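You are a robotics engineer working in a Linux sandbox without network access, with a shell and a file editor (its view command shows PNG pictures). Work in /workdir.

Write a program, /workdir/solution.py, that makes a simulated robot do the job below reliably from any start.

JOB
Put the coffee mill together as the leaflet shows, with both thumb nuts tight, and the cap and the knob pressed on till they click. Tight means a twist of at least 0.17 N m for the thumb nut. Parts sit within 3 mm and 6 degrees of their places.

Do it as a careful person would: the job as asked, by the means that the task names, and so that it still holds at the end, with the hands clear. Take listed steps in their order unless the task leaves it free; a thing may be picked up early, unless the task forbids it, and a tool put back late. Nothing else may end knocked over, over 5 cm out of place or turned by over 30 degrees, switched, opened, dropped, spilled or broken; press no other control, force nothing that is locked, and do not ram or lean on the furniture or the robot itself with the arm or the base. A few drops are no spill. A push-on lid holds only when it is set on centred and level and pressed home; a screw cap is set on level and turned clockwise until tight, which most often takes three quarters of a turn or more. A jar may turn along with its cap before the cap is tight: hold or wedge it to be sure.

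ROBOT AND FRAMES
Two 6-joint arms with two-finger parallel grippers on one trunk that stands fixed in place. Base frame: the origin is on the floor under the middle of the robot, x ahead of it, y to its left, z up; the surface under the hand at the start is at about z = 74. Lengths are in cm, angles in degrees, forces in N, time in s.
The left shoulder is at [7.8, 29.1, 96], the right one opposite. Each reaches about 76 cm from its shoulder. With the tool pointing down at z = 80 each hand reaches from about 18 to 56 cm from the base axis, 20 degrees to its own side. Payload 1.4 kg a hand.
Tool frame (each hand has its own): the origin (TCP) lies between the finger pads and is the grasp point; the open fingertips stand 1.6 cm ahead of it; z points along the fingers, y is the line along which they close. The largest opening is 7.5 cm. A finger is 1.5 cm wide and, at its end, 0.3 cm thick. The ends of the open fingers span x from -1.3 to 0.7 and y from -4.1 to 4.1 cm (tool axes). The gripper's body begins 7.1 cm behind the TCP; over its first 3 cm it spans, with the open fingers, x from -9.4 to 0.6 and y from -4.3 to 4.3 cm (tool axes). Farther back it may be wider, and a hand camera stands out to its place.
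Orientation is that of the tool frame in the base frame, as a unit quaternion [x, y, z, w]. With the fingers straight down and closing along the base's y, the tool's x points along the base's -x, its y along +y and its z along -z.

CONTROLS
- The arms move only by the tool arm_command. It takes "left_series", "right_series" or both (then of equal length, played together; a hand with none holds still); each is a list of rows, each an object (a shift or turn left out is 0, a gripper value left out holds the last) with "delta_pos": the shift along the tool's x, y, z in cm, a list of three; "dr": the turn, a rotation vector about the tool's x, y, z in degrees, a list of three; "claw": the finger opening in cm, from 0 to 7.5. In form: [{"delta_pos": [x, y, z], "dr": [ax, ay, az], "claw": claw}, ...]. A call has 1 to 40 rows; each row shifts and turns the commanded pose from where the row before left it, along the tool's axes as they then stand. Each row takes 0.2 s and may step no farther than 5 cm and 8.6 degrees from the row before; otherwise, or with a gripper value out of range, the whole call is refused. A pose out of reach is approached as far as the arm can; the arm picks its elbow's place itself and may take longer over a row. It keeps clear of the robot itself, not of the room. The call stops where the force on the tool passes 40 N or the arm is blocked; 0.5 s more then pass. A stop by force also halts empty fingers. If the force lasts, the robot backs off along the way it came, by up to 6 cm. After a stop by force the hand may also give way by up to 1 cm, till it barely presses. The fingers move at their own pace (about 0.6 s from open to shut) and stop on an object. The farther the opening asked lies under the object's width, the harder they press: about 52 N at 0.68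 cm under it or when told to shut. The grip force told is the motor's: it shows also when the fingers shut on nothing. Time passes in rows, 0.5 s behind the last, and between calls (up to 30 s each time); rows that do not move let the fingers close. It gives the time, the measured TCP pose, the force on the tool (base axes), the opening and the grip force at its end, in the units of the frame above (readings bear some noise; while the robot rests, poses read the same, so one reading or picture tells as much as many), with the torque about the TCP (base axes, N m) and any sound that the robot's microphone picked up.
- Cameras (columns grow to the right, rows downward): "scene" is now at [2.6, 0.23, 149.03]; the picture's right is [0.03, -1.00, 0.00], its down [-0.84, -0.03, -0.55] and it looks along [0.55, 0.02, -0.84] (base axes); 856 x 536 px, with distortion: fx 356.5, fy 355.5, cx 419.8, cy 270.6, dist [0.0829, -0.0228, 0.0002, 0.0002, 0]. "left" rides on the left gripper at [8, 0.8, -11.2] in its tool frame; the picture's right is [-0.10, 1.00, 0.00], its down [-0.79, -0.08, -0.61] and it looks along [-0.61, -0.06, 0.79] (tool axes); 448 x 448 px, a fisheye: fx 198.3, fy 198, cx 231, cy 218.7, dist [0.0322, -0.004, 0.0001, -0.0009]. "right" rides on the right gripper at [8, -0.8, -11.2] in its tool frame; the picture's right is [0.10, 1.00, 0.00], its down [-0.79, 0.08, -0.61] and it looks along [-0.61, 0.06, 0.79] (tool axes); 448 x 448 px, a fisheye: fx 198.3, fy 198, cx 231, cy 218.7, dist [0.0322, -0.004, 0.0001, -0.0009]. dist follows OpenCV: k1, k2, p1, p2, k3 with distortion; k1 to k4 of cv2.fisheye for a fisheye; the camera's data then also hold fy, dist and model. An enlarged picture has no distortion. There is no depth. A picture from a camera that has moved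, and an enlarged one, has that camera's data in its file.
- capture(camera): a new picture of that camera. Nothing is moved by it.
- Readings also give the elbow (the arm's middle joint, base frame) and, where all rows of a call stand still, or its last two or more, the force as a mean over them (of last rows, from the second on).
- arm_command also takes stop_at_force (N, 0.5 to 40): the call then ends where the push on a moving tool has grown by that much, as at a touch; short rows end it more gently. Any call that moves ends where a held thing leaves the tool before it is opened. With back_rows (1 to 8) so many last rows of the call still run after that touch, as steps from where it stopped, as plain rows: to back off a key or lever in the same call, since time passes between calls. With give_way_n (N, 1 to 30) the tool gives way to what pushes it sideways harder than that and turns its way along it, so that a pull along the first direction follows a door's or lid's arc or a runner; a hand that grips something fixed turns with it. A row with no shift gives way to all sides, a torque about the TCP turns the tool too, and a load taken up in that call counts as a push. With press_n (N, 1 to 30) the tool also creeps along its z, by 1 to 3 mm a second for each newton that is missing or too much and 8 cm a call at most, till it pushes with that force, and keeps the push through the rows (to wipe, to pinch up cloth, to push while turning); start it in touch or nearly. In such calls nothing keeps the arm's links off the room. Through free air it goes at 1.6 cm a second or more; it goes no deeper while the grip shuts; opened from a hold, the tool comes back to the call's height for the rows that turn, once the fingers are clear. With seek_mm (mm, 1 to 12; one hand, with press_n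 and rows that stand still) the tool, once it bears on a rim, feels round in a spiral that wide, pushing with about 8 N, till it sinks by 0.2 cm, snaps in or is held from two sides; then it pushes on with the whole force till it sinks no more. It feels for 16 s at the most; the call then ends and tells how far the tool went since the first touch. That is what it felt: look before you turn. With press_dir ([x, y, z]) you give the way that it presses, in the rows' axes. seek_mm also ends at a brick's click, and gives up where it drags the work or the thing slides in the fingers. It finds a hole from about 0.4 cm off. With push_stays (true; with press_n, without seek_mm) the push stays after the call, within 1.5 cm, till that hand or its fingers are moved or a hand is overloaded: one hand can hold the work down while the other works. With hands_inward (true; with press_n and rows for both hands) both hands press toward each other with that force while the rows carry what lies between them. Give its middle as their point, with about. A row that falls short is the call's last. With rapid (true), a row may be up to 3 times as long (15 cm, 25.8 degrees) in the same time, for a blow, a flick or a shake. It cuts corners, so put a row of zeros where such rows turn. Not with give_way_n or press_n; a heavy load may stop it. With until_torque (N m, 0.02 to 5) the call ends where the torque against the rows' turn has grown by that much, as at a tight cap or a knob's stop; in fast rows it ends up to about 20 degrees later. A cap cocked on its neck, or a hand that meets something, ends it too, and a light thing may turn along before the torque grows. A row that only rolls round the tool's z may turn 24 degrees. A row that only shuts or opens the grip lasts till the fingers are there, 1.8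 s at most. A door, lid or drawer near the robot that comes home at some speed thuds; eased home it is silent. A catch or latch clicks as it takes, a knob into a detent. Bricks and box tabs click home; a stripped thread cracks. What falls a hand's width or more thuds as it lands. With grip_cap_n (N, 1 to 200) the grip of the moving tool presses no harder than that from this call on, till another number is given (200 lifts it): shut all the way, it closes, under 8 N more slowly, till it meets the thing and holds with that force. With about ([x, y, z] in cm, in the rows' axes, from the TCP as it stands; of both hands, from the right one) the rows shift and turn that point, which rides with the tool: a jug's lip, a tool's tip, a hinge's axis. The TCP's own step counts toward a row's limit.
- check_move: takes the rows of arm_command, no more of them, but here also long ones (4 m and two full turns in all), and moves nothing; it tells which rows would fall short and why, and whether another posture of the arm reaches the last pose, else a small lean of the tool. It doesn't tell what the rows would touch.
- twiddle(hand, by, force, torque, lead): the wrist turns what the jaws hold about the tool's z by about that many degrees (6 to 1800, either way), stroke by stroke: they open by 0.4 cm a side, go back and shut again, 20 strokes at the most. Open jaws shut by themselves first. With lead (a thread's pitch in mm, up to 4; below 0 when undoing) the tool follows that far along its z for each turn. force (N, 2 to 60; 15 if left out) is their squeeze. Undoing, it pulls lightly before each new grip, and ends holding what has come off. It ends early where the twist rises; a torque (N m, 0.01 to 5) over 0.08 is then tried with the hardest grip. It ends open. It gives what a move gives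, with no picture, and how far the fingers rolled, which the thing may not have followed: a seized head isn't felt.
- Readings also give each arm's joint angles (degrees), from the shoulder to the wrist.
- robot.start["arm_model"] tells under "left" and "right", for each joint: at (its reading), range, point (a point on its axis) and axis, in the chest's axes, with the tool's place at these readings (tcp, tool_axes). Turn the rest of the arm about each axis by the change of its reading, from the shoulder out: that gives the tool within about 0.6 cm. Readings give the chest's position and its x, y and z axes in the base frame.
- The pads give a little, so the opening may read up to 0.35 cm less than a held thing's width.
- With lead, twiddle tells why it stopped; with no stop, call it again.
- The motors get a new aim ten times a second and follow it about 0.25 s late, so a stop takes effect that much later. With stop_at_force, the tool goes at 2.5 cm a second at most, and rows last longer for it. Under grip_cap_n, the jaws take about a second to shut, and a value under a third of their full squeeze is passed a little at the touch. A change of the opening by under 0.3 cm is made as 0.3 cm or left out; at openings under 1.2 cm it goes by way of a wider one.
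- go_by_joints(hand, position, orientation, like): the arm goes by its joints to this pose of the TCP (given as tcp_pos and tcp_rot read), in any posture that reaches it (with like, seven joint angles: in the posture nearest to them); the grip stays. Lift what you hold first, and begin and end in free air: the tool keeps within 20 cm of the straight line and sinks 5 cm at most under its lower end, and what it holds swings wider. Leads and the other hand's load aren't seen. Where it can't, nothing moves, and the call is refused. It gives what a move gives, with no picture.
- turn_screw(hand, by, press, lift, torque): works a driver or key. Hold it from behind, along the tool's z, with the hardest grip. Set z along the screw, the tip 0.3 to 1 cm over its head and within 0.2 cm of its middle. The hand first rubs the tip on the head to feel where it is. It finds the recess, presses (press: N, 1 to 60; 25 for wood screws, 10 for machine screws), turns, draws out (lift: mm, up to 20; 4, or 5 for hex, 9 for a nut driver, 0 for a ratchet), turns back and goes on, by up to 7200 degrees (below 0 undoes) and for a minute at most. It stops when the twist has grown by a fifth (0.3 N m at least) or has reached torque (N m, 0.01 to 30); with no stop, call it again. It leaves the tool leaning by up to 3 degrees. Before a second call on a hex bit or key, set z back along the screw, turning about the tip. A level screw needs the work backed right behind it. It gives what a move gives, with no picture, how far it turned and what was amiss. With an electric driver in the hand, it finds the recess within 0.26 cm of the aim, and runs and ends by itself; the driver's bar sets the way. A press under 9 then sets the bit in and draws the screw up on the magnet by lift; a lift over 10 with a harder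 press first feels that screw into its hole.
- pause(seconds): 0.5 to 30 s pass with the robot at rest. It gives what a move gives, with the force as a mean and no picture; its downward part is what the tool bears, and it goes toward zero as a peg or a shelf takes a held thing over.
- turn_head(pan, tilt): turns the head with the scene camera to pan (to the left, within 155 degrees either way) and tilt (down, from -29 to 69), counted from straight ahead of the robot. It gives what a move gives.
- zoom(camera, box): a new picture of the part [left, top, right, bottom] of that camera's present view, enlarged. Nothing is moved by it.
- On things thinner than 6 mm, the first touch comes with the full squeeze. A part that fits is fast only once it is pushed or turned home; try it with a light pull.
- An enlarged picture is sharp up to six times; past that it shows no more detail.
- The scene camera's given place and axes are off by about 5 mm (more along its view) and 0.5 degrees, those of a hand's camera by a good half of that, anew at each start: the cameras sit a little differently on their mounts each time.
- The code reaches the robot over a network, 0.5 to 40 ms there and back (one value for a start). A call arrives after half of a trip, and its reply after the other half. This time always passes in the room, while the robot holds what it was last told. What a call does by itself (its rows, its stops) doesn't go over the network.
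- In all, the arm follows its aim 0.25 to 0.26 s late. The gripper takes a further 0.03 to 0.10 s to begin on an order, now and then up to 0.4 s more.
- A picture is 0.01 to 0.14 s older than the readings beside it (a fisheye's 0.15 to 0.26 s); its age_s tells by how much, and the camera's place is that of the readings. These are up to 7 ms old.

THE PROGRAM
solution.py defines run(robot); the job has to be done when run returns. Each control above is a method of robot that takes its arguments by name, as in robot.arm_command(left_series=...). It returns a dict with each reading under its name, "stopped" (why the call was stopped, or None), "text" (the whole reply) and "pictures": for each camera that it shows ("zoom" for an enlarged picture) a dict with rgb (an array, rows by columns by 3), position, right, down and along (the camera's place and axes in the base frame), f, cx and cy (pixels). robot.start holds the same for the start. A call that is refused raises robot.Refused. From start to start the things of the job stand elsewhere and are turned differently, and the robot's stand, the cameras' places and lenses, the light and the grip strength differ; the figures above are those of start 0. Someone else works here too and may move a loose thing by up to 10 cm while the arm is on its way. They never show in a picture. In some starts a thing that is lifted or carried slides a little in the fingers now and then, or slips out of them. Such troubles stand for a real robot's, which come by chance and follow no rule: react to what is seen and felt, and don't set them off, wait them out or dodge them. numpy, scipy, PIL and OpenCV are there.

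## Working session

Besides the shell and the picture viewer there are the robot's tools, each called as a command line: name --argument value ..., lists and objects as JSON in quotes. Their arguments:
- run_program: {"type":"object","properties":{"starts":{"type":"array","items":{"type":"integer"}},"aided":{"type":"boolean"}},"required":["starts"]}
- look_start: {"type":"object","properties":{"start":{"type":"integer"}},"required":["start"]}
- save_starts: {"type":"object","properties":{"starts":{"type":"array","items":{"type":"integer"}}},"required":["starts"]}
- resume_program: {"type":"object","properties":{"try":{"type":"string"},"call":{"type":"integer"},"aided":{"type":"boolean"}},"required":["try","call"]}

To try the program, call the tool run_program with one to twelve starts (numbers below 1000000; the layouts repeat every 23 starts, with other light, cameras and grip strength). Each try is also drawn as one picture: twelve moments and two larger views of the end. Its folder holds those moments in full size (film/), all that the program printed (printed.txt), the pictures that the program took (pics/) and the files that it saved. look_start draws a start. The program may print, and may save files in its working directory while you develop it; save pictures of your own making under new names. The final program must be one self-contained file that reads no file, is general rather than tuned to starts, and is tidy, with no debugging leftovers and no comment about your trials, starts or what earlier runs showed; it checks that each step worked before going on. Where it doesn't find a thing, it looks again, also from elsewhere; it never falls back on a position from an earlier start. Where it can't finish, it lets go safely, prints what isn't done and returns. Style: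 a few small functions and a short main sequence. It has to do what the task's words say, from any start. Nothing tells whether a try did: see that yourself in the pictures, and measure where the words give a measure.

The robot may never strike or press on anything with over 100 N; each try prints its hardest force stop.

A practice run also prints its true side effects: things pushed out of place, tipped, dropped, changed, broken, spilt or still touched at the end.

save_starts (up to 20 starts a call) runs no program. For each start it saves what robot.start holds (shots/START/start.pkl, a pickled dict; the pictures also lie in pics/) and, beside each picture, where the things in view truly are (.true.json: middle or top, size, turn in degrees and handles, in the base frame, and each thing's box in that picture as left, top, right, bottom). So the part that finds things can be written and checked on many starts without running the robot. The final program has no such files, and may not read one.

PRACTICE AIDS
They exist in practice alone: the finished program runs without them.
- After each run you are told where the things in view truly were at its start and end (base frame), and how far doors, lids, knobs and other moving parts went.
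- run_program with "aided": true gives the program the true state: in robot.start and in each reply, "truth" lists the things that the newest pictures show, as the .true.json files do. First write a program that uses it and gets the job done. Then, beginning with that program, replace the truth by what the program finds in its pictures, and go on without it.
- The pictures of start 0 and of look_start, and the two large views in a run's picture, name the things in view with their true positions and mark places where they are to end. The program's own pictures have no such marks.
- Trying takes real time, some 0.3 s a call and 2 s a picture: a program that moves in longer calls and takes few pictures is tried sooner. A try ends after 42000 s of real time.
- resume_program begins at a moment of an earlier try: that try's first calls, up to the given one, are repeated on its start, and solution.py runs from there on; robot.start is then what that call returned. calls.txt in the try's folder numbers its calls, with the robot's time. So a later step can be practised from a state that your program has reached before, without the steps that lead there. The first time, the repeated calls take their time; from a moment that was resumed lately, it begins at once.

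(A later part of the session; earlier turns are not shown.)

View /workdir/tmp/a.png

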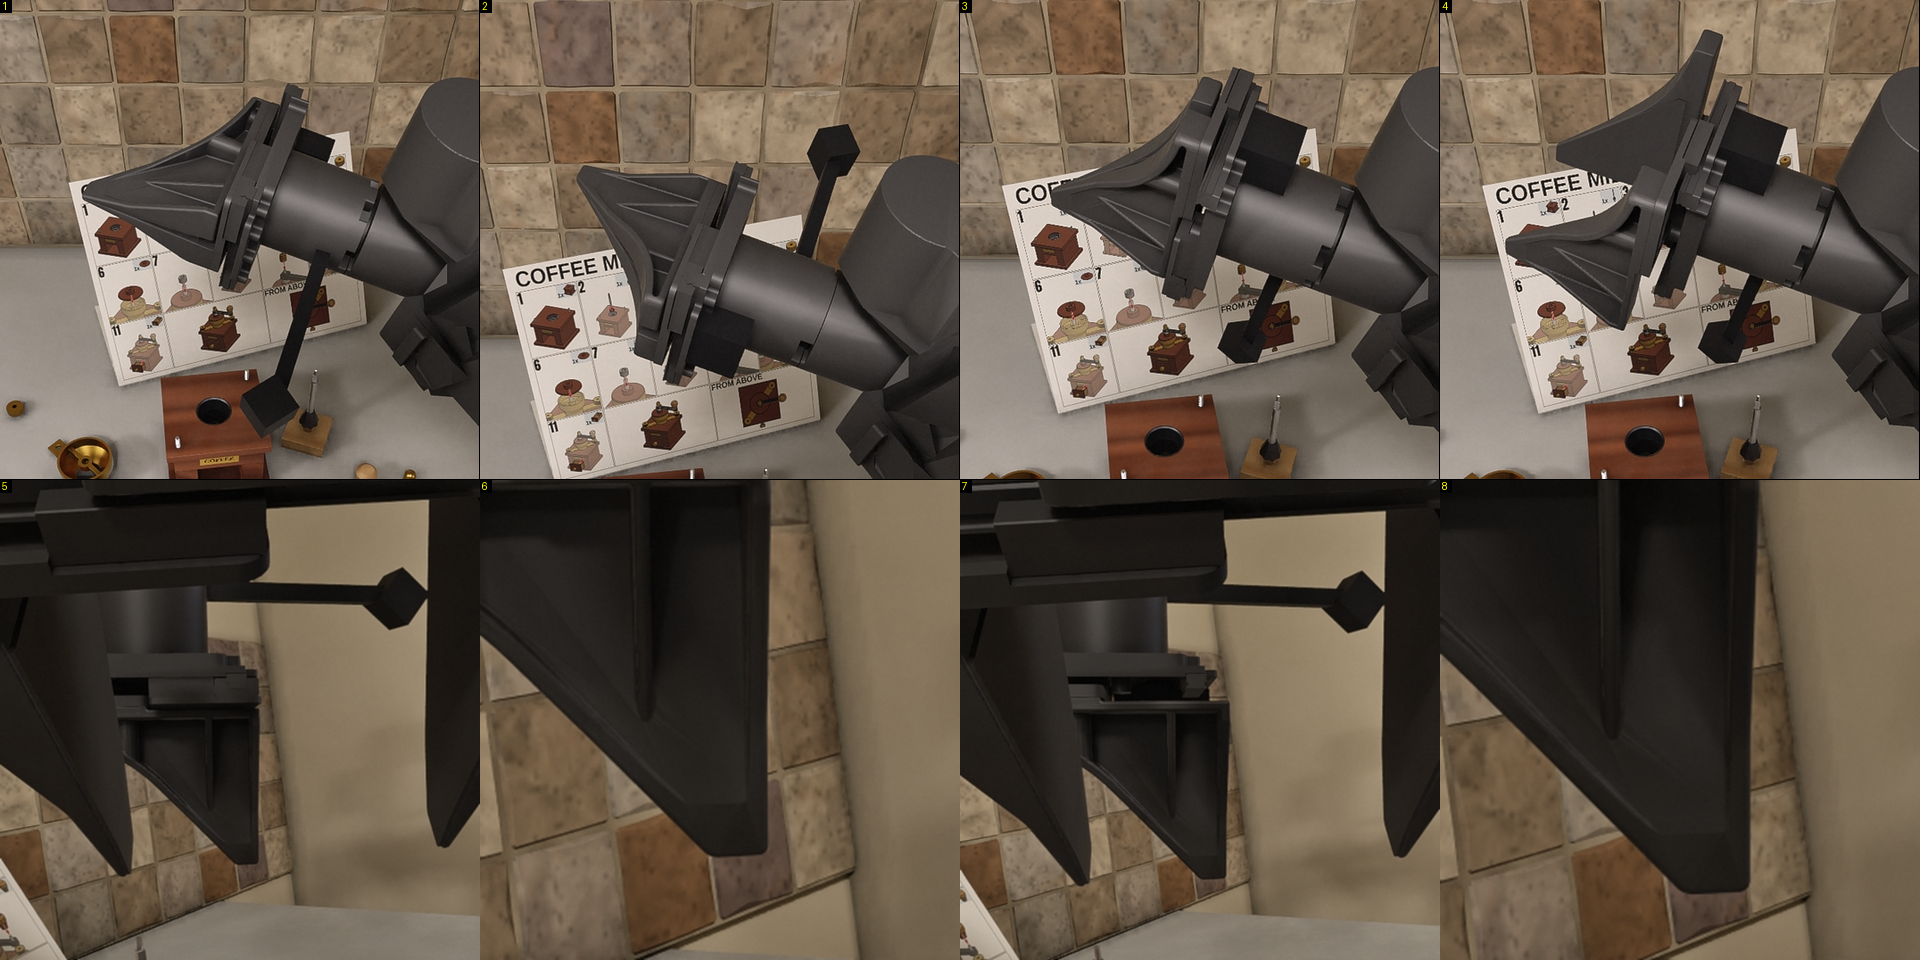

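```bash
cd /workdir; ls; wc src/*.py dev/*.py; cat src/a_geom.py src/b_shapes.py
```

```text
dev
pics
runs
shots
solution.py
src
start0
tmp
  122   500  4066 src/a_geom.py
  105   666  5078 src/b_shapes.py
   34   357  2637 src/c_parts.py
  124   923  7473 src/d_fit.py
   48   366  2583 dev/arm0.py
   89   599  4071 dev/base0.py
   63   216  3633 dev/bundle.py
   26   127  1059 dev/load.py
   18    59   967 dev/mont.py
   53   160  4127 dev/pm.py
   41   216  1831 dev/rec.py
    9    23   382 dev/t1.py
   29   118  1807 dev/t2.py
  761  4330 39714 total
import itertools
from dataclasses import dataclass, field

import cv2
import numpy as np
from numpy.linalg import inv, norm
from scipy import ndimage
from scipy.spatial import ConvexHull
from scipy.spatial.transform import Rotation

# ---------------------------------------------------------------- poses (4 x 4, cm and degrees)

TABLE = 74.0


def shift(x=0.0, y=0.0, z=0.0):
    pose = np.eye(4)
    pose[:3, 3] = x, y, z
    return pose


def turn(x=0.0, y=0.0, z=0.0):
    pose = np.eye(4)
    pose[:3, :3] = cv2.Rodrigues(np.radians([x, y, z]))[0]
    return pose


def place(pose):
    return pose[:3, 3].copy()


def rotvec(pose):
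    return Rotation.from_matrix(pose[:3, :3]).as_rotvec(degrees=True)


def carry(pose, points):
    return np.asarray(points, float) @ pose[:3, :3].T + pose[:3, 3]


def nudged(pose, change):
    """The pose shifted by change[:3] and turned on the spot by change[3:], in the outer axes."""
    return shift(*(place(pose) + change[:3])) @ turn(*change[3:]) @ shift(*-place(pose)) @ pose


def gap(start, end):
    """The change that takes one pose to the other."""
    return np.r_[place(end) - place(start), rotvec(end @ inv(start))]


def bearing(vector):
    return np.degrees(np.arctan2(vector[1], vector[0]))


def yaw(pose):
    return bearing(pose[:, 0])


def tilt(pose):
    return np.degrees(np.arccos(np.clip(pose[2, 2], -1, 1)))


def wrap(angle, period=360.0):
    return (angle + period / 2) % period - period / 2


# ---------------------------------------------------------------- the arms' kinematics

SHOULDER = {"left": np.array([6.0, 30.0, 96.0]), "right": np.array([6.0, -30.0, 96.0])}
UPPER_ARM, FOREARM, FOREARM_KINK, WRIST_LINK = 26.4, 25.224, 13.8, 7.4
WRIST_TO_TCP = shift(4.4, 0, 16.63)
JOINT_RANGE = np.array([[-140, 140], [-88, 118], [14, 175], [-88, 88], [-88, 88], [-118, 118]])


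def joint_frames(side, q):
    """The frames of the six joints, and last the tool's."""
    links = [shift(*SHOULDER[side]) @ turn(z=q[0]), shift(x=2) @ turn(y=q[1]),
             shift(z=UPPER_ARM) @ turn(y=q[2] - FOREARM_KINK), shift(z=FOREARM) @ turn(y=q[3] + FOREARM_KINK),
             shift(z=WRIST_LINK) @ turn(x=q[4]), turn(z=q[5]), WRIST_TO_TCP]
    return list(itertools.accumulate(links, np.matmul))


def tool_pose(side, q):
    return joint_frames(side, q)[-1]


def joints(side, pose):
    """The joint angles for a tool pose; NaN where it is out of reach."""
    wrist = place(pose @ inv(WRIST_TO_TCP)) - SHOULDER[side]
    swing = bearing(wrist)
    hand = turn(z=-swing) @ pose
    pitch = np.arctan2(hand[0, 2], hand[2, 2]) % (2 * np.pi)
    out, up = norm(wrist[:2]) - 2 - WRIST_LINK * np.sin(pitch), wrist[2] - WRIST_LINK * np.cos(pitch)
    cos_bend = (out**2 + up**2 - UPPER_ARM**2 - FOREARM**2) / (2 * UPPER_ARM * FOREARM)
    bend = np.arccos(cos_bend) if abs(cos_bend) < 1 else np.nan
    lift = np.arctan2(out, up) - np.arctan2(FOREARM * np.sin(bend), UPPER_ARM + FOREARM * cos_bend)
    rest = np.degrees([lift, bend, pitch - lift - bend, -np.arcsin(hand[1, 2]), np.arctan2(hand[1, 0], hand[1, 1])])
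    return np.r_[swing, rest + [0, FOREARM_KINK, -FOREARM_KINK, 0, 0]]


def leeway(side, pose):
    """How many degrees the tightest joint has to spare at a tool pose; negative if out of reach."""
    q = joints(side, pose)
    return float(np.nan_to_num(np.minimum(q - JOINT_RANGE[:, 0], JOINT_RANGE[:, 1] - q), nan=-99).min())


def jacobian(side, q):
    """The tool's shift (cm) and turn (degrees) for one degree of each joint."""
    *frames, tool = joint_frames(side, q)
    axes = np.array([frame[:3, k] for frame, k in zip(frames, (2, 1, 1, 1, 0, 2))])
    levers = place(tool) - [place(frame) for frame in frames]
    return np.c_[np.radians(np.cross(axes, levers)), axes].T


def hand_pose(point, heading, lean):
    """The tool at a point, its fingers closing level and leaning from straight down towards a heading."""
    return shift(*point) @ turn(z=heading) @ turn(y=180 - lean)


def outward(side, point):
    return bearing(np.asarray(point)[:2] - SHOULDER[side][:2])


# ---------------------------------------------------------------- shapes; a model is a list of (shape, pose)


def spaced(start, end, step):
    count = int(norm(end - start) / step + 0.613)
    return start + np.outer((np.arange(count) + 0.5) / max(count, 1), end - start)


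class Turned:
    """A solid of revolution about z. Its (radius, z) corners run from the bottom inside, out, up and back in."""

    def __init__(self, corners, soft=()):
        self.start = np.array(corners, float) + np.outer(np.arange(len(corners)), [0, 1e-4])
        self.end = np.roll(self.start, -1, axis=0)
        self.normal = (self.end - self.start) @ [[0, -1], [1, 0]]
        self.sharp = ~np.isin(np.arange(len(corners)), soft)
        angles = np.linspace(0, 2 * np.pi, 12, endpoint=False)
        self.corners = np.array([(r * np.cos(a), r * np.sin(a), z) for r, z in corners for a in angles])

    def edges(self, eye, step):
        """Rows of point and direction along the creases and the outline that face the eye."""
        found, away, side = [], norm(eye[:2]), np.arctan2(eye[1], eye[0])
        for k, (r, z) in enumerate(self.start):
            angles = np.linspace(0, 2 * np.pi, int(2 * np.pi * r / step), endpoint=False)
            cos, sin, one = np.cos(angles + side), np.sin(angles + side), np.ones(len(angles))
            before, after = self.normal[[k - 1, k]] @ [away * np.cos(angles) - r, (eye[2] - z) * one] > 0
            found.append(np.c_[r * cos, r * sin, z * one, -sin, cos, 0 * one][(before != after) | after & self.sharp[k]])
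            graze = (r - (eye[2] - z) * self.normal[k, 1] / self.normal[k, 0]) / away
            if abs(graze) < 1 and self.normal[k, 0] > 0.01:
                for angle in side + np.arccos(graze), side - np.arccos(graze):
                    lift = np.array([[np.cos(angle), np.sin(angle), 0], [0, 0, 1]])
                    points = spaced(self.start[k] @ lift, self.end[k] @ lift, step)
                    found.append(np.c_[points, 0 * points + (self.end[k] - self.start[k]) @ lift])
        return np.vstack(found)

    def hides(self, points, rays):
        """Whether each ray, from its point on, passes through the surface."""
        (r0, z0), (r1, z1) = self.start.T[:, :, None], self.end.T[:, :, None]
        slope = (r1 - r0) / (z1 - z0)
        radius, growth = r0 + slope * (points[:, 2] - z0), slope * rays[:, 2]
        a = (rays[:, :2]**2).sum(1) - growth**2
        b = (rays[:, :2] * points[:, :2]).sum(1) - radius * growth
        square = b**2 - a * ((points[:, :2]**2).sum(1) - radius**2)
        way = (-b + np.multiply.outer([-1, 1], np.sqrt(np.abs(square)))) / a
        z = points[:, 2] + way * rays[:, 2]
        return ((square > 0) & (way > 0) & ((z - z0) * (z - z1) <= 0)).any((0, 1))


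class Block:
    """A convex solid, given by its corners."""

    def __init__(self, corners):
        self.corners = np.array(corners, float)
        hull = ConvexHull(self.corners)
        self.planes = hull.equations
        self.creases = [(i, j, self.corners[np.delete(hull.simplices[i], k)])
                        for (i, k), j in np.ndenumerate(hull.neighbors)
                        if i < j and self.planes[i, :3] @ self.planes[j, :3] < 0.99]

    def edges(self, eye, step):
        found, facing = [np.zeros((0, 6))], self.planes @ np.r_[eye, 1] > 0
        for i, j, (start, end) in self.creases:
            if facing[i] or facing[j]:
                points = spaced(start, end, step)
                found.append(np.hstack([points, 0 * points + end - start]))
        return np.vstack(found)

    def hides(self, points, rays):
        closing = rays @ self.planes[:, :3].T + 1e-12
        way = -(points @ self.planes[:, :3].T + self.planes[:, 3]) / closing
        return np.where(closing < 0, way, 0).max(1).clip(0) < np.where(closing > 0, way, np.inf).min(1)


def turned(corners, soft=(), x=0.0, y=0.0):
    return [(Turned(corners, soft), shift(x, y))]


def tube(inner, outer, bottom, top, x=0.0, y=0.0):
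    return turned([(inner, bottom), (outer, bottom), (outer, top), (inner, top)], x=x, y=y)


def box(xs, ys, zs):
    return [(Block(list(itertools.product(xs, ys, zs))), np.eye(4))]


def posed(model, pose):
    return [(shape, pose @ local) for shape, local in model]


def outline(model, eye, step, others=()):
    """Points and directions along those edges of a model that neither it nor the others hide."""
    rows = [(shape.edges(carry(inv(pose), eye), step), pose) for shape, pose in model]
    points = np.vstack([carry(pose, row[:, :3]) for row, pose in rows])
    directions = np.vstack([row[:, 3:] @ pose[:3, :3].T for row, pose in rows])
    for shape, pose in [*model, *others]:
        rays = (eye - points) / norm(eye - points, axis=1)[:, None]
        seen = ~shape.hides(carry(inv(pose), points + 0.05 * rays), rays @ pose[:3, :3])
        points, directions = points[seen], directions[seen]
    return points, directions / norm(directions, axis=1)[:, None]


def corners(model):
    return np.vstack([carry(pose, shape.corners) for shape, pose in model])
```

```bash
cd /workdir; cat src/c_parts.py src/d_fit.py
```

```text
# ---------------------------------------------------------------- the parts, each standing on z = 0

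DECK = 9.4
STUD = [(0, DECK), (0.285, DECK), (0.285, 11.06), (0.22, 11.2), (0, 11.2)]
MODEL = {
    "case": box((-6.6, 6.6), (-6.6, 6.6), (8.27, DECK)) + box((-6.77, 6.77), (-6.77, 6.77), (0.1, 0.83))
    + box((-5.8, 5.8), (-5.8, 5.8), (4.98, 8.27)) + box((-5.8, -2.9), (-5.8, 5.8), (0.83, 4.98))
    + box((2.9, 5.8), (-5.8, 5.8), (0.83, 4.98)) + box((-5.7, 5.7), (4.2, 5.8), (0.83, 4.98))
    + box((-2.5, 2.5), (-5.81, -5.5), (5.77, 7.37)) + turned([(2.35, DECK), (0, DECK + 0.01)])
    + turned(STUD, [2], 5, 5) + turned(STUD, [2], -5, -5),
    "holder": box((-3, 3), (-3, 3), (0, 2)),
    "shaft": turned([(0, 1), (0.7, 1), (0.7, 2.4), (1.3, 2.4), (1.3, 2.9), (0.55, 5.13), (0.445, 5.13), (0.445, 11.2),
                     (0, 11.2)], [4]) + box((-0.29, 0.29), (-0.29, 0.29), (11.2, 12.45))
    + turned([(0, 12.45), (0.245, 12.45), (0.245, 13.3), (0.16, 13.4), (0, 13.4)], [2]),
    "ring": turned([(1.635, 0), (1.92, 0), (2.016, 0.12), (2.016, 2.8), (1.635, 2.8), (1.2, 1.4)], [0, 1, 5]),
    "hopper": turned([(1.6, 0), (2.5, 0), (2.5, 1.25), (3.593, 2.99), (3.593, 4.6), (3.287, 4.6), (3.287, 2.99),
                      (1.6, 1.25)], [0, 2, 3, 6, 7])
    + turned([(0.484, 3), (0.947, 3), (0.947, 4), (0.484, 4)], [0, 1])
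    + box((2.3, 8.167), (-1.09, 1.09), (0, 0.36)) + turned([(0.378, 0.36), (0, 0.37)], x=7.08)
    + box((-8.167, -2.3), (-1.09, 1.09), (0, 0.36)) + turned([(0.378, 0.36), (0, 0.37)], x=-7.08),
    "nut": turned([(0.326, 0), (0.73, 0), (0.73, 0.41), (1.209, 0.41), (1.209, 1.39), (0.326, 1.39)], [0]),
    "lid": turned([(0.505, 0), (2.9, 0), (2.9, 0.28), (3.504, 0.28), (3.504, 0.706), (1.198, 0.706), (1.198, 1.71),
                   (0.505, 1.71)], [0]),
    "spacer": turned([(0.479, 0), (0.896, 0), (0.896, 1.02), (0.479, 1.02)], [0]),
    "crank": box((-0.887, 0.887), (-0.887, 0.887), (0, 1.136)) + box((-0.344, 0.344), (-0.344, 0.344), (0.8, 1.138))
    + box((0.7, 7.4), (-0.576, 0.576), (0.04, 0.713))
    + turned([(0, 0), (1.087, 0), (1.087, 0.88), (0.29, 0.88), (0.29, 1.98), (0.21, 2.08), (0, 2.08)], [4], x=8.21),
    "cap": turned([(0, 0), (0.785, 0), (0.785, 1.096), (0.71, 1.452), (0.333, 1.772), (0, 1.772)], [3, 4]),
    "knob": turned([(0, 0), (0.775, 0), (0.993, 0.873), (1.446, 1.955), (1.446, 2.829), (0.897, 3.436), (0, 3.436)], [2, 3]),
    "drawer": box((-2.745, 2.745), (-3.9, 6.06), (0, 3.6)) + box((-2.415, 2.415), (-3.34, 5.73), (3.3, 3.602))
    + box((-3.145, 3.145), (-4.28, -3.67), (0.06, 4.29)) + posed(tube(0, 0.87, 5.2, 6.06), shift(z=2.08) @ turn(x=90)),
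}


# ---------------------------------------------------------------- fitting a model to the edges in pictures


def camera_pose(data):
    return np.r_[np.c_[data["right"], data["down"], data["along"], data["position"]], [[0, 0, 0, 1]]]


class Picture:
    """A picture without distortion, and the pose of its camera."""

    def __init__(self, data, pose=None):
        self.rgb, self.f, self.centre = data["rgb"], data["f"], np.array([data["cx"], data["cy"]])
        self.pose = camera_pose(data) if pose is None else pose
        self.size = np.array(self.rgb.shape[1::-1])
        self.smooth = cv2.GaussianBlur(self.rgb.astype(np.float32), (0, 0), 0.8)
        self.grain = max(0.4, np.median(norm(self.smooth[::5, 2::5] - self.smooth[::5, :-2:5], axis=2)) / 2)

    def pixels(self, points):
        local = carry(inv(self.pose), points)
        return self.centre + self.f * local[..., :2] / np.maximum(local[..., 2:], 0.1)

    def on_level(self, pixels, z):
        rays = (np.asarray(pixels) - self.centre) / self.f @ self.pose[:3, :2].T + self.pose[:3, 2]
        return place(self.pose) + rays * (z - self.pose[2, 3]) / rays[..., 2:]

    def scale(self, point):
        return self.f / max(carry(inv(self.pose), point)[2], 1.0)

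    def trace(self, model, pose, others, step):
        """A model's edge pixels, their normals, and how the pixels move with a change of the pose."""
        points, directions = outline(posed(model, pose), place(self.pose), step / self.scale(place(pose)), others)
        pixels = self.pixels(points)
        inside = ((pixels > 2) & (pixels < self.size - 3)).all(1)
        points, directions, pixels = points[inside], directions[inside], pixels[inside]
        normals = (self.pixels(points + 1e-3 * directions) - pixels) @ [[0, 1], [-1, 0]]
        moves = [axis + 0 * points for axis in np.eye(3)] + [np.cross(np.radians(axis), points - place(pose)) for axis in np.eye(3)]
        flow = np.stack([self.pixels(points + 1e-3 * move) - pixels for move in moves], -1) * 1e3
        return pixels, normals / (norm(normals, axis=1)[:, None] + 1e-12), flow

    def edges_across(self, pixels, normals, reach):
        """Offsets and strengths (0 to 1) of the picture's edges along each normal."""
        offsets = np.arange(-reach - 4.0, reach + 5)
        spots = (pixels[:, None, None] + normals[:, None, None] * offsets[:, None]
                 + (normals @ [[0, 1], [-1, 0]])[:, None, None] * np.linspace(-3, 3, 5)[:, None, None])
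        strips = cv2.remap(self.smooth, spots.reshape(len(pixels), -1, 2).astype(np.float32), None, cv2.INTER_CUBIC,
                           borderMode=cv2.BORDER_REPLICATE).reshape(len(pixels), 5, -1, 3)
        across = norm(np.gradient(strips.mean(1), axis=1), axis=2)
        along = norm(strips[:, 3:].mean(1) - strips[:, :2].mean(1), axis=2)[:, 4:-4] / 4.5
        before, here, after = across[:, 3:-5], across[:, 4:-4], across[:, 5:-3]
        clear = (here - 2 * along - 0.5 * np.minimum(across[:, 1:-7], across[:, 7:-1]) - 0.3 * self.grain).clip(0)
        strength = ((here > before) & (here >= after)) * clear / (clear + 1.5 * self.grain)
        return offsets[4:-4] + 0.5 * (after - before) / (2 * here - before - after).clip(1e-3), strength

    def edge_maps(self, low, high, cell):
        """For eight directions, how edgy each cell of a part of the picture is."""
        fine = max(1.0, cell / 3)
        size = np.maximum(((high - low) / fine).astype(int), 8)
        part = cv2.warpAffine(cv2.GaussianBlur(self.smooth, (0, 0), 0.7 * fine), np.c_[np.eye(2), -low] / fine,
                              tuple(size), borderMode=cv2.BORDER_REPLICATE)
        down, right = np.gradient(part, axis=(0, 1))
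        angles = np.arange(8, dtype=np.float32) * np.pi / 8
        steep = np.array([norm(right * np.cos(a) + down * np.sin(a), axis=2) for a in angles])
        clear = (steep - 2 * np.roll(steep, 4, 0) - ndimage.grey_opening(steep, (1, 7, 7)) - 0.5 * self.grain).clip(0)
        return clear / (clear + 1.0 + self.grain), fine


def search(model, pose, picture, spread, others=()):
    """The rough pose, within about twice the spread, at which most of a model's edges show in the picture."""
    size = np.ptp(picture.pixels(corners(posed(model, pose))), axis=0).clip(20, 500).mean()
    pixels, normals, flow = picture.trace(model, pose, others, max(2.0, size / 25))
    if len(pixels) < 10:
        return pose
    margin = (2.5 * norm(flow * spread, axis=2).max(0) + 0.1 * size).clip(0, 250)
    low, cell = (pixels.min(0) - margin).clip(0), max(1.0, size / 70)
    maps, fine = picture.edge_maps(low, np.minimum(pixels.max(0) + margin, picture.size), cell)
    layers = np.round(np.arctan2(normals[:, 1], normals[:, 0]) * 8 / np.pi).astype(int) % 8
    stir = np.einsum("nki,nkj->ij", flow * spread, flow * spread) / len(pixels)
    random, best = np.random.default_rng(0), np.zeros((1, 6))
    for wander, slack in (1e3, 4), (4, 2), (2, 1), (1, 0.5):
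        width = 2 * int(slack * cell / fine * 0.6) + 1
        wide = ndimage.uniform_filter(ndimage.maximum_filter(maps, (1, width, width)), (1, width, width))
        wide -= 0.7 * ndimage.uniform_filter(wide, (1, 4 * width + 9, 4 * width + 9))
        steps = random.multivariate_normal(np.zeros(6), inv(np.eye(6) + 4 * stir / (wander * cell)**2), 4000)
        tries = np.r_[best, np.resize(best, steps.shape) + steps * (1 if wander > 4 else 0.7)]
        spots = ((pixels - low)[:, :, None] + flow * spread @ tries.T) / fine + 0.5
        rows, columns = spots[:, 1].clip(0, wide.shape[1] - 1).astype(int), spots[:, 0].clip(0, wide.shape[2] - 1).astype(int)
        scores = wide[layers[:, None], rows, columns].mean(0) - 0.002 * (tries**2).sum(1)
        best = tries[np.argsort(-scores)[:int(20 * slack)]]
    return nudged(pose, best[0] * spread)


@dataclass
class Fit:
    pose: np.ndarray
    share: float


def refine(model, pose, pictures, spread, others=(), expected=None, reach=6):
    """Draws a model's edges onto the pictures'. The fit's share tells how many of them were found."""
    expected, share = pose if expected is None else expected, 0.0
    stiffness = np.diag(np.maximum(spread, 1e-4)**-2.0)
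    for blurs in np.geomspace(reach / 2, 0.7, 18).reshape(3, 6):
        traces = [(picture, *picture.trace(model, pose, others, 4)) for picture in pictures]
        found = [(*picture.edges_across(pixels, normals, reach), np.einsum("nk,nkj->nj", normals, flow))
                 for picture, pixels, normals, flow in traces if len(pixels) > 5]
        if not found:
            return Fit(pose, 0.0)
        offsets, strength, slopes = (np.vstack(column) for column in zip(*found))
        change, pull = np.zeros(6), gap(pose, expected)
        for blur in np.repeat(blurs, 3):
            miss = offsets - (slopes @ change)[:, None]
            weights = strength * np.exp(-0.5 * (miss / blur)**2)
            weights /= weights.sum(1, keepdims=True) + 0.25
            normal = 0.3 * slopes.T * weights.sum(1) @ slopes + stiffness
            change = np.linalg.solve(normal, 0.3 * slopes.T @ (weights * offsets).sum(1) + stiffness @ pull)
        pose, share = nudged(pose, change), (2 * strength * np.exp(-0.5 * miss**2)).max(1).clip(0, 1).mean()
    return Fit(pose, float(share))


def locate(model, pose, picture, spread, others=()):
    spread = np.asarray(spread, float)
    return refine(model, search(model, pose, picture, spread, others), [picture], spread, others, pose)
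```

```bash
cd /workdir; cat dev/rec.py dev/arm0.py dev/load.py dev/mont.py; sed -n '/^def main/,$p' solution.py; ls runs runs/007_start0 runs/007_start0/pics
```

```text
# ---- dev only: record all calls
import pickle, time, traceback
np.set_printoptions(suppress=True, precision=2, linewidth=220)
class Rec:
    def __init__(s, robot):
        s.robot, s.start, s.Refused, s.log, s.npic, s.truth = robot, robot.start, robot.Refused, [], 0, {}
        s.keep('start', {}, robot.start)
    def keep(s, name, kw, r):
        e = {k: v for k, v in r.items() if k != 'pictures'}
        e['pictures'] = {c: {k: v for k, v in p.items() if k != 'rgb'} for c, p in r['pictures'].items()}
        if name != 'start':
            for p in e['pictures'].values():
                p['index'] = s.npic; s.npic += 1
        seen = set()
        for t in r.get('truth', []):
            n = t['name'].split()[-1].replace('burr', 'ring')
            if n in seen: n += '2'
            seen.add(n); s.truth[n] = t
        s.log.append((name, kw, e))
    def __getattr__(s, name):
        def call(**kw):
            r = getattr(s.robot, name)(**kw); s.keep(name, kw, r); return r
        return call
    def note(s, what, **kw):
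        s.log.append(('note', dict(what=what, **kw), {'pictures': {}}))
    def ncalls(s):
        return sum(1 for e in s.log if e[0] not in ('note', 'start'))
    def save(s):
        pickle.dump(s.log, open('log.pkl', 'wb'))
def extra(r):
    skip = ('tcp_', 'contact_force', 'wrist_torque', 'grip_width', 'grip_force', 'joint angles', 'elbow', 'chest', 'head pan', 'joints allow', 'mean force')
    return [l for l in r['text'].split('\n') if not any(k in l[:32] for k in skip)]
def run(robot):
    global REC
    REC = Rec(robot); t0 = time.time()
    try:
        main(REC)
    except Exception:
        traceback.print_exc(); print(traceback.format_exc())
    finally:
        REC.save(); print('real', round(time.time() - t0), 'cpu', round(time.process_time()), 'pics', REC.npic)
class Arm:
    def __init__(s, robot, side):
        s.robot, s.side = robot, side; s.sg = 1 if side == 'left' else -1
        s.read(robot.start); s.aim = s.pose.copy()
    def read(s, r):
        s.r = r; s.pose = shift(*r[s.side + '_tcp_pos']); s.pose[:3, :3] = Rotation.from_quat(r[s.side + '_tcp_rot']).as_matrix()
        s.F = np.array(r[s.side + '_contact_force']); s.w = r[s.side + '_grip_width']
    def play(s, path, claw=None, **kw):
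        rows = []
        for P in path:
            D = inv(s.aim) @ P; s.aim = P
            rows.append({'delta_pos': place(D).round(4).tolist(), 'dr': rotvec(D).round(4).tolist()})
        if claw is not None: rows[0]['claw'] = claw
        for i in range(0, len(rows), 40):
            s.read(s.robot.arm_command(**{s.side + '_series': rows[i:i + 40]}, **kw))
            if len(extra(s.r)) > 1: print(extra(s.r))
        s.robot.note('aim', side=s.side, aim=s.aim)
    def swing(s, goal, **kw):
        a, b = joints(s.side, s.aim), joints(s.side, goal)
        n = int(np.abs(b - a).sum() / 7.5) + 1
        s.play([tool_pose(s.side, q) for q in np.linspace(a, b, n + 1)[1:]] + [goal] * 2, **kw)
    def park(s):
        s.swing(tool_pose(s.side, [s.sg * 80, -35, 125, 55, 0, 0]))
def project(pic, P):
    d = np.asarray(P, float) - pic['position']
    x, y, z = d @ pic['right'], d @ pic['down'], d @ pic['along']
    k = pic.get('dist')
    if pic.get('model') == 'fisheye':
        r = np.hypot(x, y); th = np.arctan2(r, z)
        s = th * (1 + k[0] * th**2 + k[1] * th**4 + k[2] * th**6 + k[3] * th**8) / r
    elif k is not None:
        r2 = (x * x + y * y) / z**2; s = (1 + k[0] * r2 + k[1] * r2**2) / z
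    else: s = 1 / z
    return np.stack([pic['cx'] + pic['f'] * x * s, pic['cy'] + pic.get('fy', pic['f']) * y * s], -1)
def zoom_at(robot, cam, pic, P, half):
    u = project(pic, P)
    ring = np.array([project(pic, np.asarray(P) + half * s * pic[a]) for a in ('right', 'down') for s in (1, -1)])
    h = max(np.abs(ring - u).max(), 30)
    H, W = pic['rgb'].shape[:2]
    try: return robot.zoom(camera=cam, box=[max(0,u[0] - h), max(0,u[1] - h), min(W,u[0] + h), min(H,u[1] + h)])
    except robot.Refused as e: print('refused', e)
def campic(arm):
    st = arm.robot.start; p = dict(st['pictures'][arm.side])
    T0 = shift(*st[arm.side + '_tcp_pos']); T0[:3, :3] = Rotation.from_quat(st[arm.side + '_tcp_rot']).as_matrix()
    C = np.eye(4); C[:3] = np.c_[p['right'], p['down'], p['along'], p['position']]
    C = arm.pose @ inv(T0) @ C
    p['right'], p['down'], p['along'], p['position'] = C[:3].T
    return p
import pickle, glob, numpy as np, sys
from PIL import Image
sys.path.insert(0, '/workdir/dev')
from mont import montage
np.set_printoptions(suppress=True, precision=2, linewidth=200)
def load(run, rgb=True):
    d = glob.glob(f'/workdir/runs/{run}')[0]
    log = pickle.load(open(d + '/log.pkl', 'rb'))
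    fs = sorted(glob.glob(d + '/pics/*.png'), key=lambda f: int(f.split('/')[-1].split('_')[0]))
    n = sum(len(e[2]['pictures']) for e in log if e[0] != 'start')
    fs = fs[len(fs) - n:]
    pics = []
    for i, (name, kw, r) in enumerate(log):
        if name == 'start': continue
        for c, p in r['pictures'].items():
            p['file'] = fs[p['index']]; p['camera'] = kw.get('camera', c); p['kind'] = name; p['at'] = i; p['truth'] = truth(r)
            if rgb: p['rgb'] = np.array(Image.open(p['file']).convert('RGB'))
            pics.append(p)
    return log, pics
def truth(r):
    T = {}
    for t in r.get('truth', []):
        n = t['name'].split()[-1].replace('burr', 'ring')
        if n in T: n += '2'
        T[n] = t
    return T
import sys, numpy as np
from PIL import Image, ImageDraw
def montage(items, cols, out, size=None, labels=None):
    ims=[Image.open(i).convert('RGB') if isinstance(i,str) else (Image.fromarray(i) if isinstance(i,np.ndarray) else i) for i in items]
    if size is None: size=ims[0].size
    rows=(len(ims)+cols-1)//cols
    M=Image.new('RGB',(cols*size[0],rows*size[1]))
    for k,im in enumerate(ims):
        s=min(size[0]/im.size[0],size[1]/im.size[1])
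        im=im.resize((int(im.size[0]*s),int(im.size[1]*s)),Image.LANCZOS)
        if labels:
            d=ImageDraw.Draw(im); d.rectangle([0,0,7*len(str(labels[k]))+4,12],fill=(0,0,0)); d.text((2,0),str(labels[k]),fill=(255,255,0))
        M.paste(im,((k%cols)*size[0],(k//cols)*size[1]))
    M.save(out)
if __name__=='__main__':
    out,cols,w,h=sys.argv[1],int(sys.argv[2]),int(sys.argv[3]),int(sys.argv[4])
    fs=sys.argv[5:]
    montage(fs,cols,out,(w,h),[ '/'.join(f.split('/')[-3::2])[:-4] for f in fs])
def main(robot):
    L, R = Arm(robot, 'left'), Arm(robot, 'right')
    L.park()
    robot.turn_head(pan=0, tilt=50)
    sc = robot.capture(camera='scene')['pictures']['scene']
    for q6, w in ((90, 0), (-90, 0), (0, 0), (0, 7.5)):
        R.swing(tool_pose('right', [35, 0, 100, -30, -40, q6]), claw=w); R.play([R.aim] * 4)
        robot.note('view', part='hand', pose=R.pose, w=R.w)
        zoom_at(robot, 'scene', sc, carry(R.pose, [-1, 0, -7]), 13)
    R.swing(hand_pose([42, -8, 97], 45, 0), claw=0)
    L.swing(hand_pose([32, 6, 99], -50, 50))
    for w in (0, 7.5):
        R.play([R.aim] * 5, claw=w)
        robot.note('view', part='hand', pose=R.pose, w=R.w)
        zoom_at(robot, 'left', campic(L), carry(R.pose, [0, 0, -5]), 11)
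        robot.note('view', part='hand', pose=R.pose, w=R.w)
        zoom_at(robot, 'left', campic(L), carry(R.pose, [0, 0, -1]), 4.5)
    L.park()
    for lean, p in ((20, [41, -7, 76.3]), (0, [36, -12, 76.3])):
        P = hand_pose(p, outward('right', p), lean)
        R.swing(shift(z=8) @ P, claw=0); R.swing(P)
        for dz in (0, .5, 1, 1.5, 2, 3, 4, 3, 2, 1, 0):
            R.play([shift(z=-dz) @ P] * 4)
            print(dz, gap(P, R.pose), R.r['right_mean force'], R.r['right_wrist_torque'], joints('right', R.pose) - joints('right', R.aim))
            if norm(R.F) > 25: break
        R.play([shift(z=-1.5) @ P] * 3)
        for d in ([0, 1.5], [0, -1.5], [1.5, 0], [-1.5, 0]):
            R.play([shift(*d, -1.5) @ P] * 4)
            print(d, gap(P, R.pose), R.r['right_mean force'], R.r['right_wrist_torque'], joints('right', R.pose) - joints('right', R.aim))
        R.swing(shift(z=8) @ P)
runs:
001_start0
003_start0
004_start0
005_start1
005_start10
005_start11
005_start12
005_start2
005_start3
005_start4
005_start5
005_start6
005_start7
005_start8
005_start9
006_start0
006_start23
006_start46
007_start0

runs/007_start0:
calls.txt
film
film.png
log.pkl
pics
printed.txt
solution.py

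runs/007_start0/pics:
000_left.json
000_left.png
000_right.json
000_right.png
000_scene.json
000_scene.png
004_scene.json
004_scene.png
008_zoom.json
008_zoom.png
012_zoom.json
012_zoom.png
016_zoom.json
016_zoom.png
019_zoom.json
019_zoom.png
026_zoom.json
026_zoom.png
027_zoom.json
027_zoom.png
029_zoom.json
029_zoom.png
030_zoom.json
030_zoom.png
```

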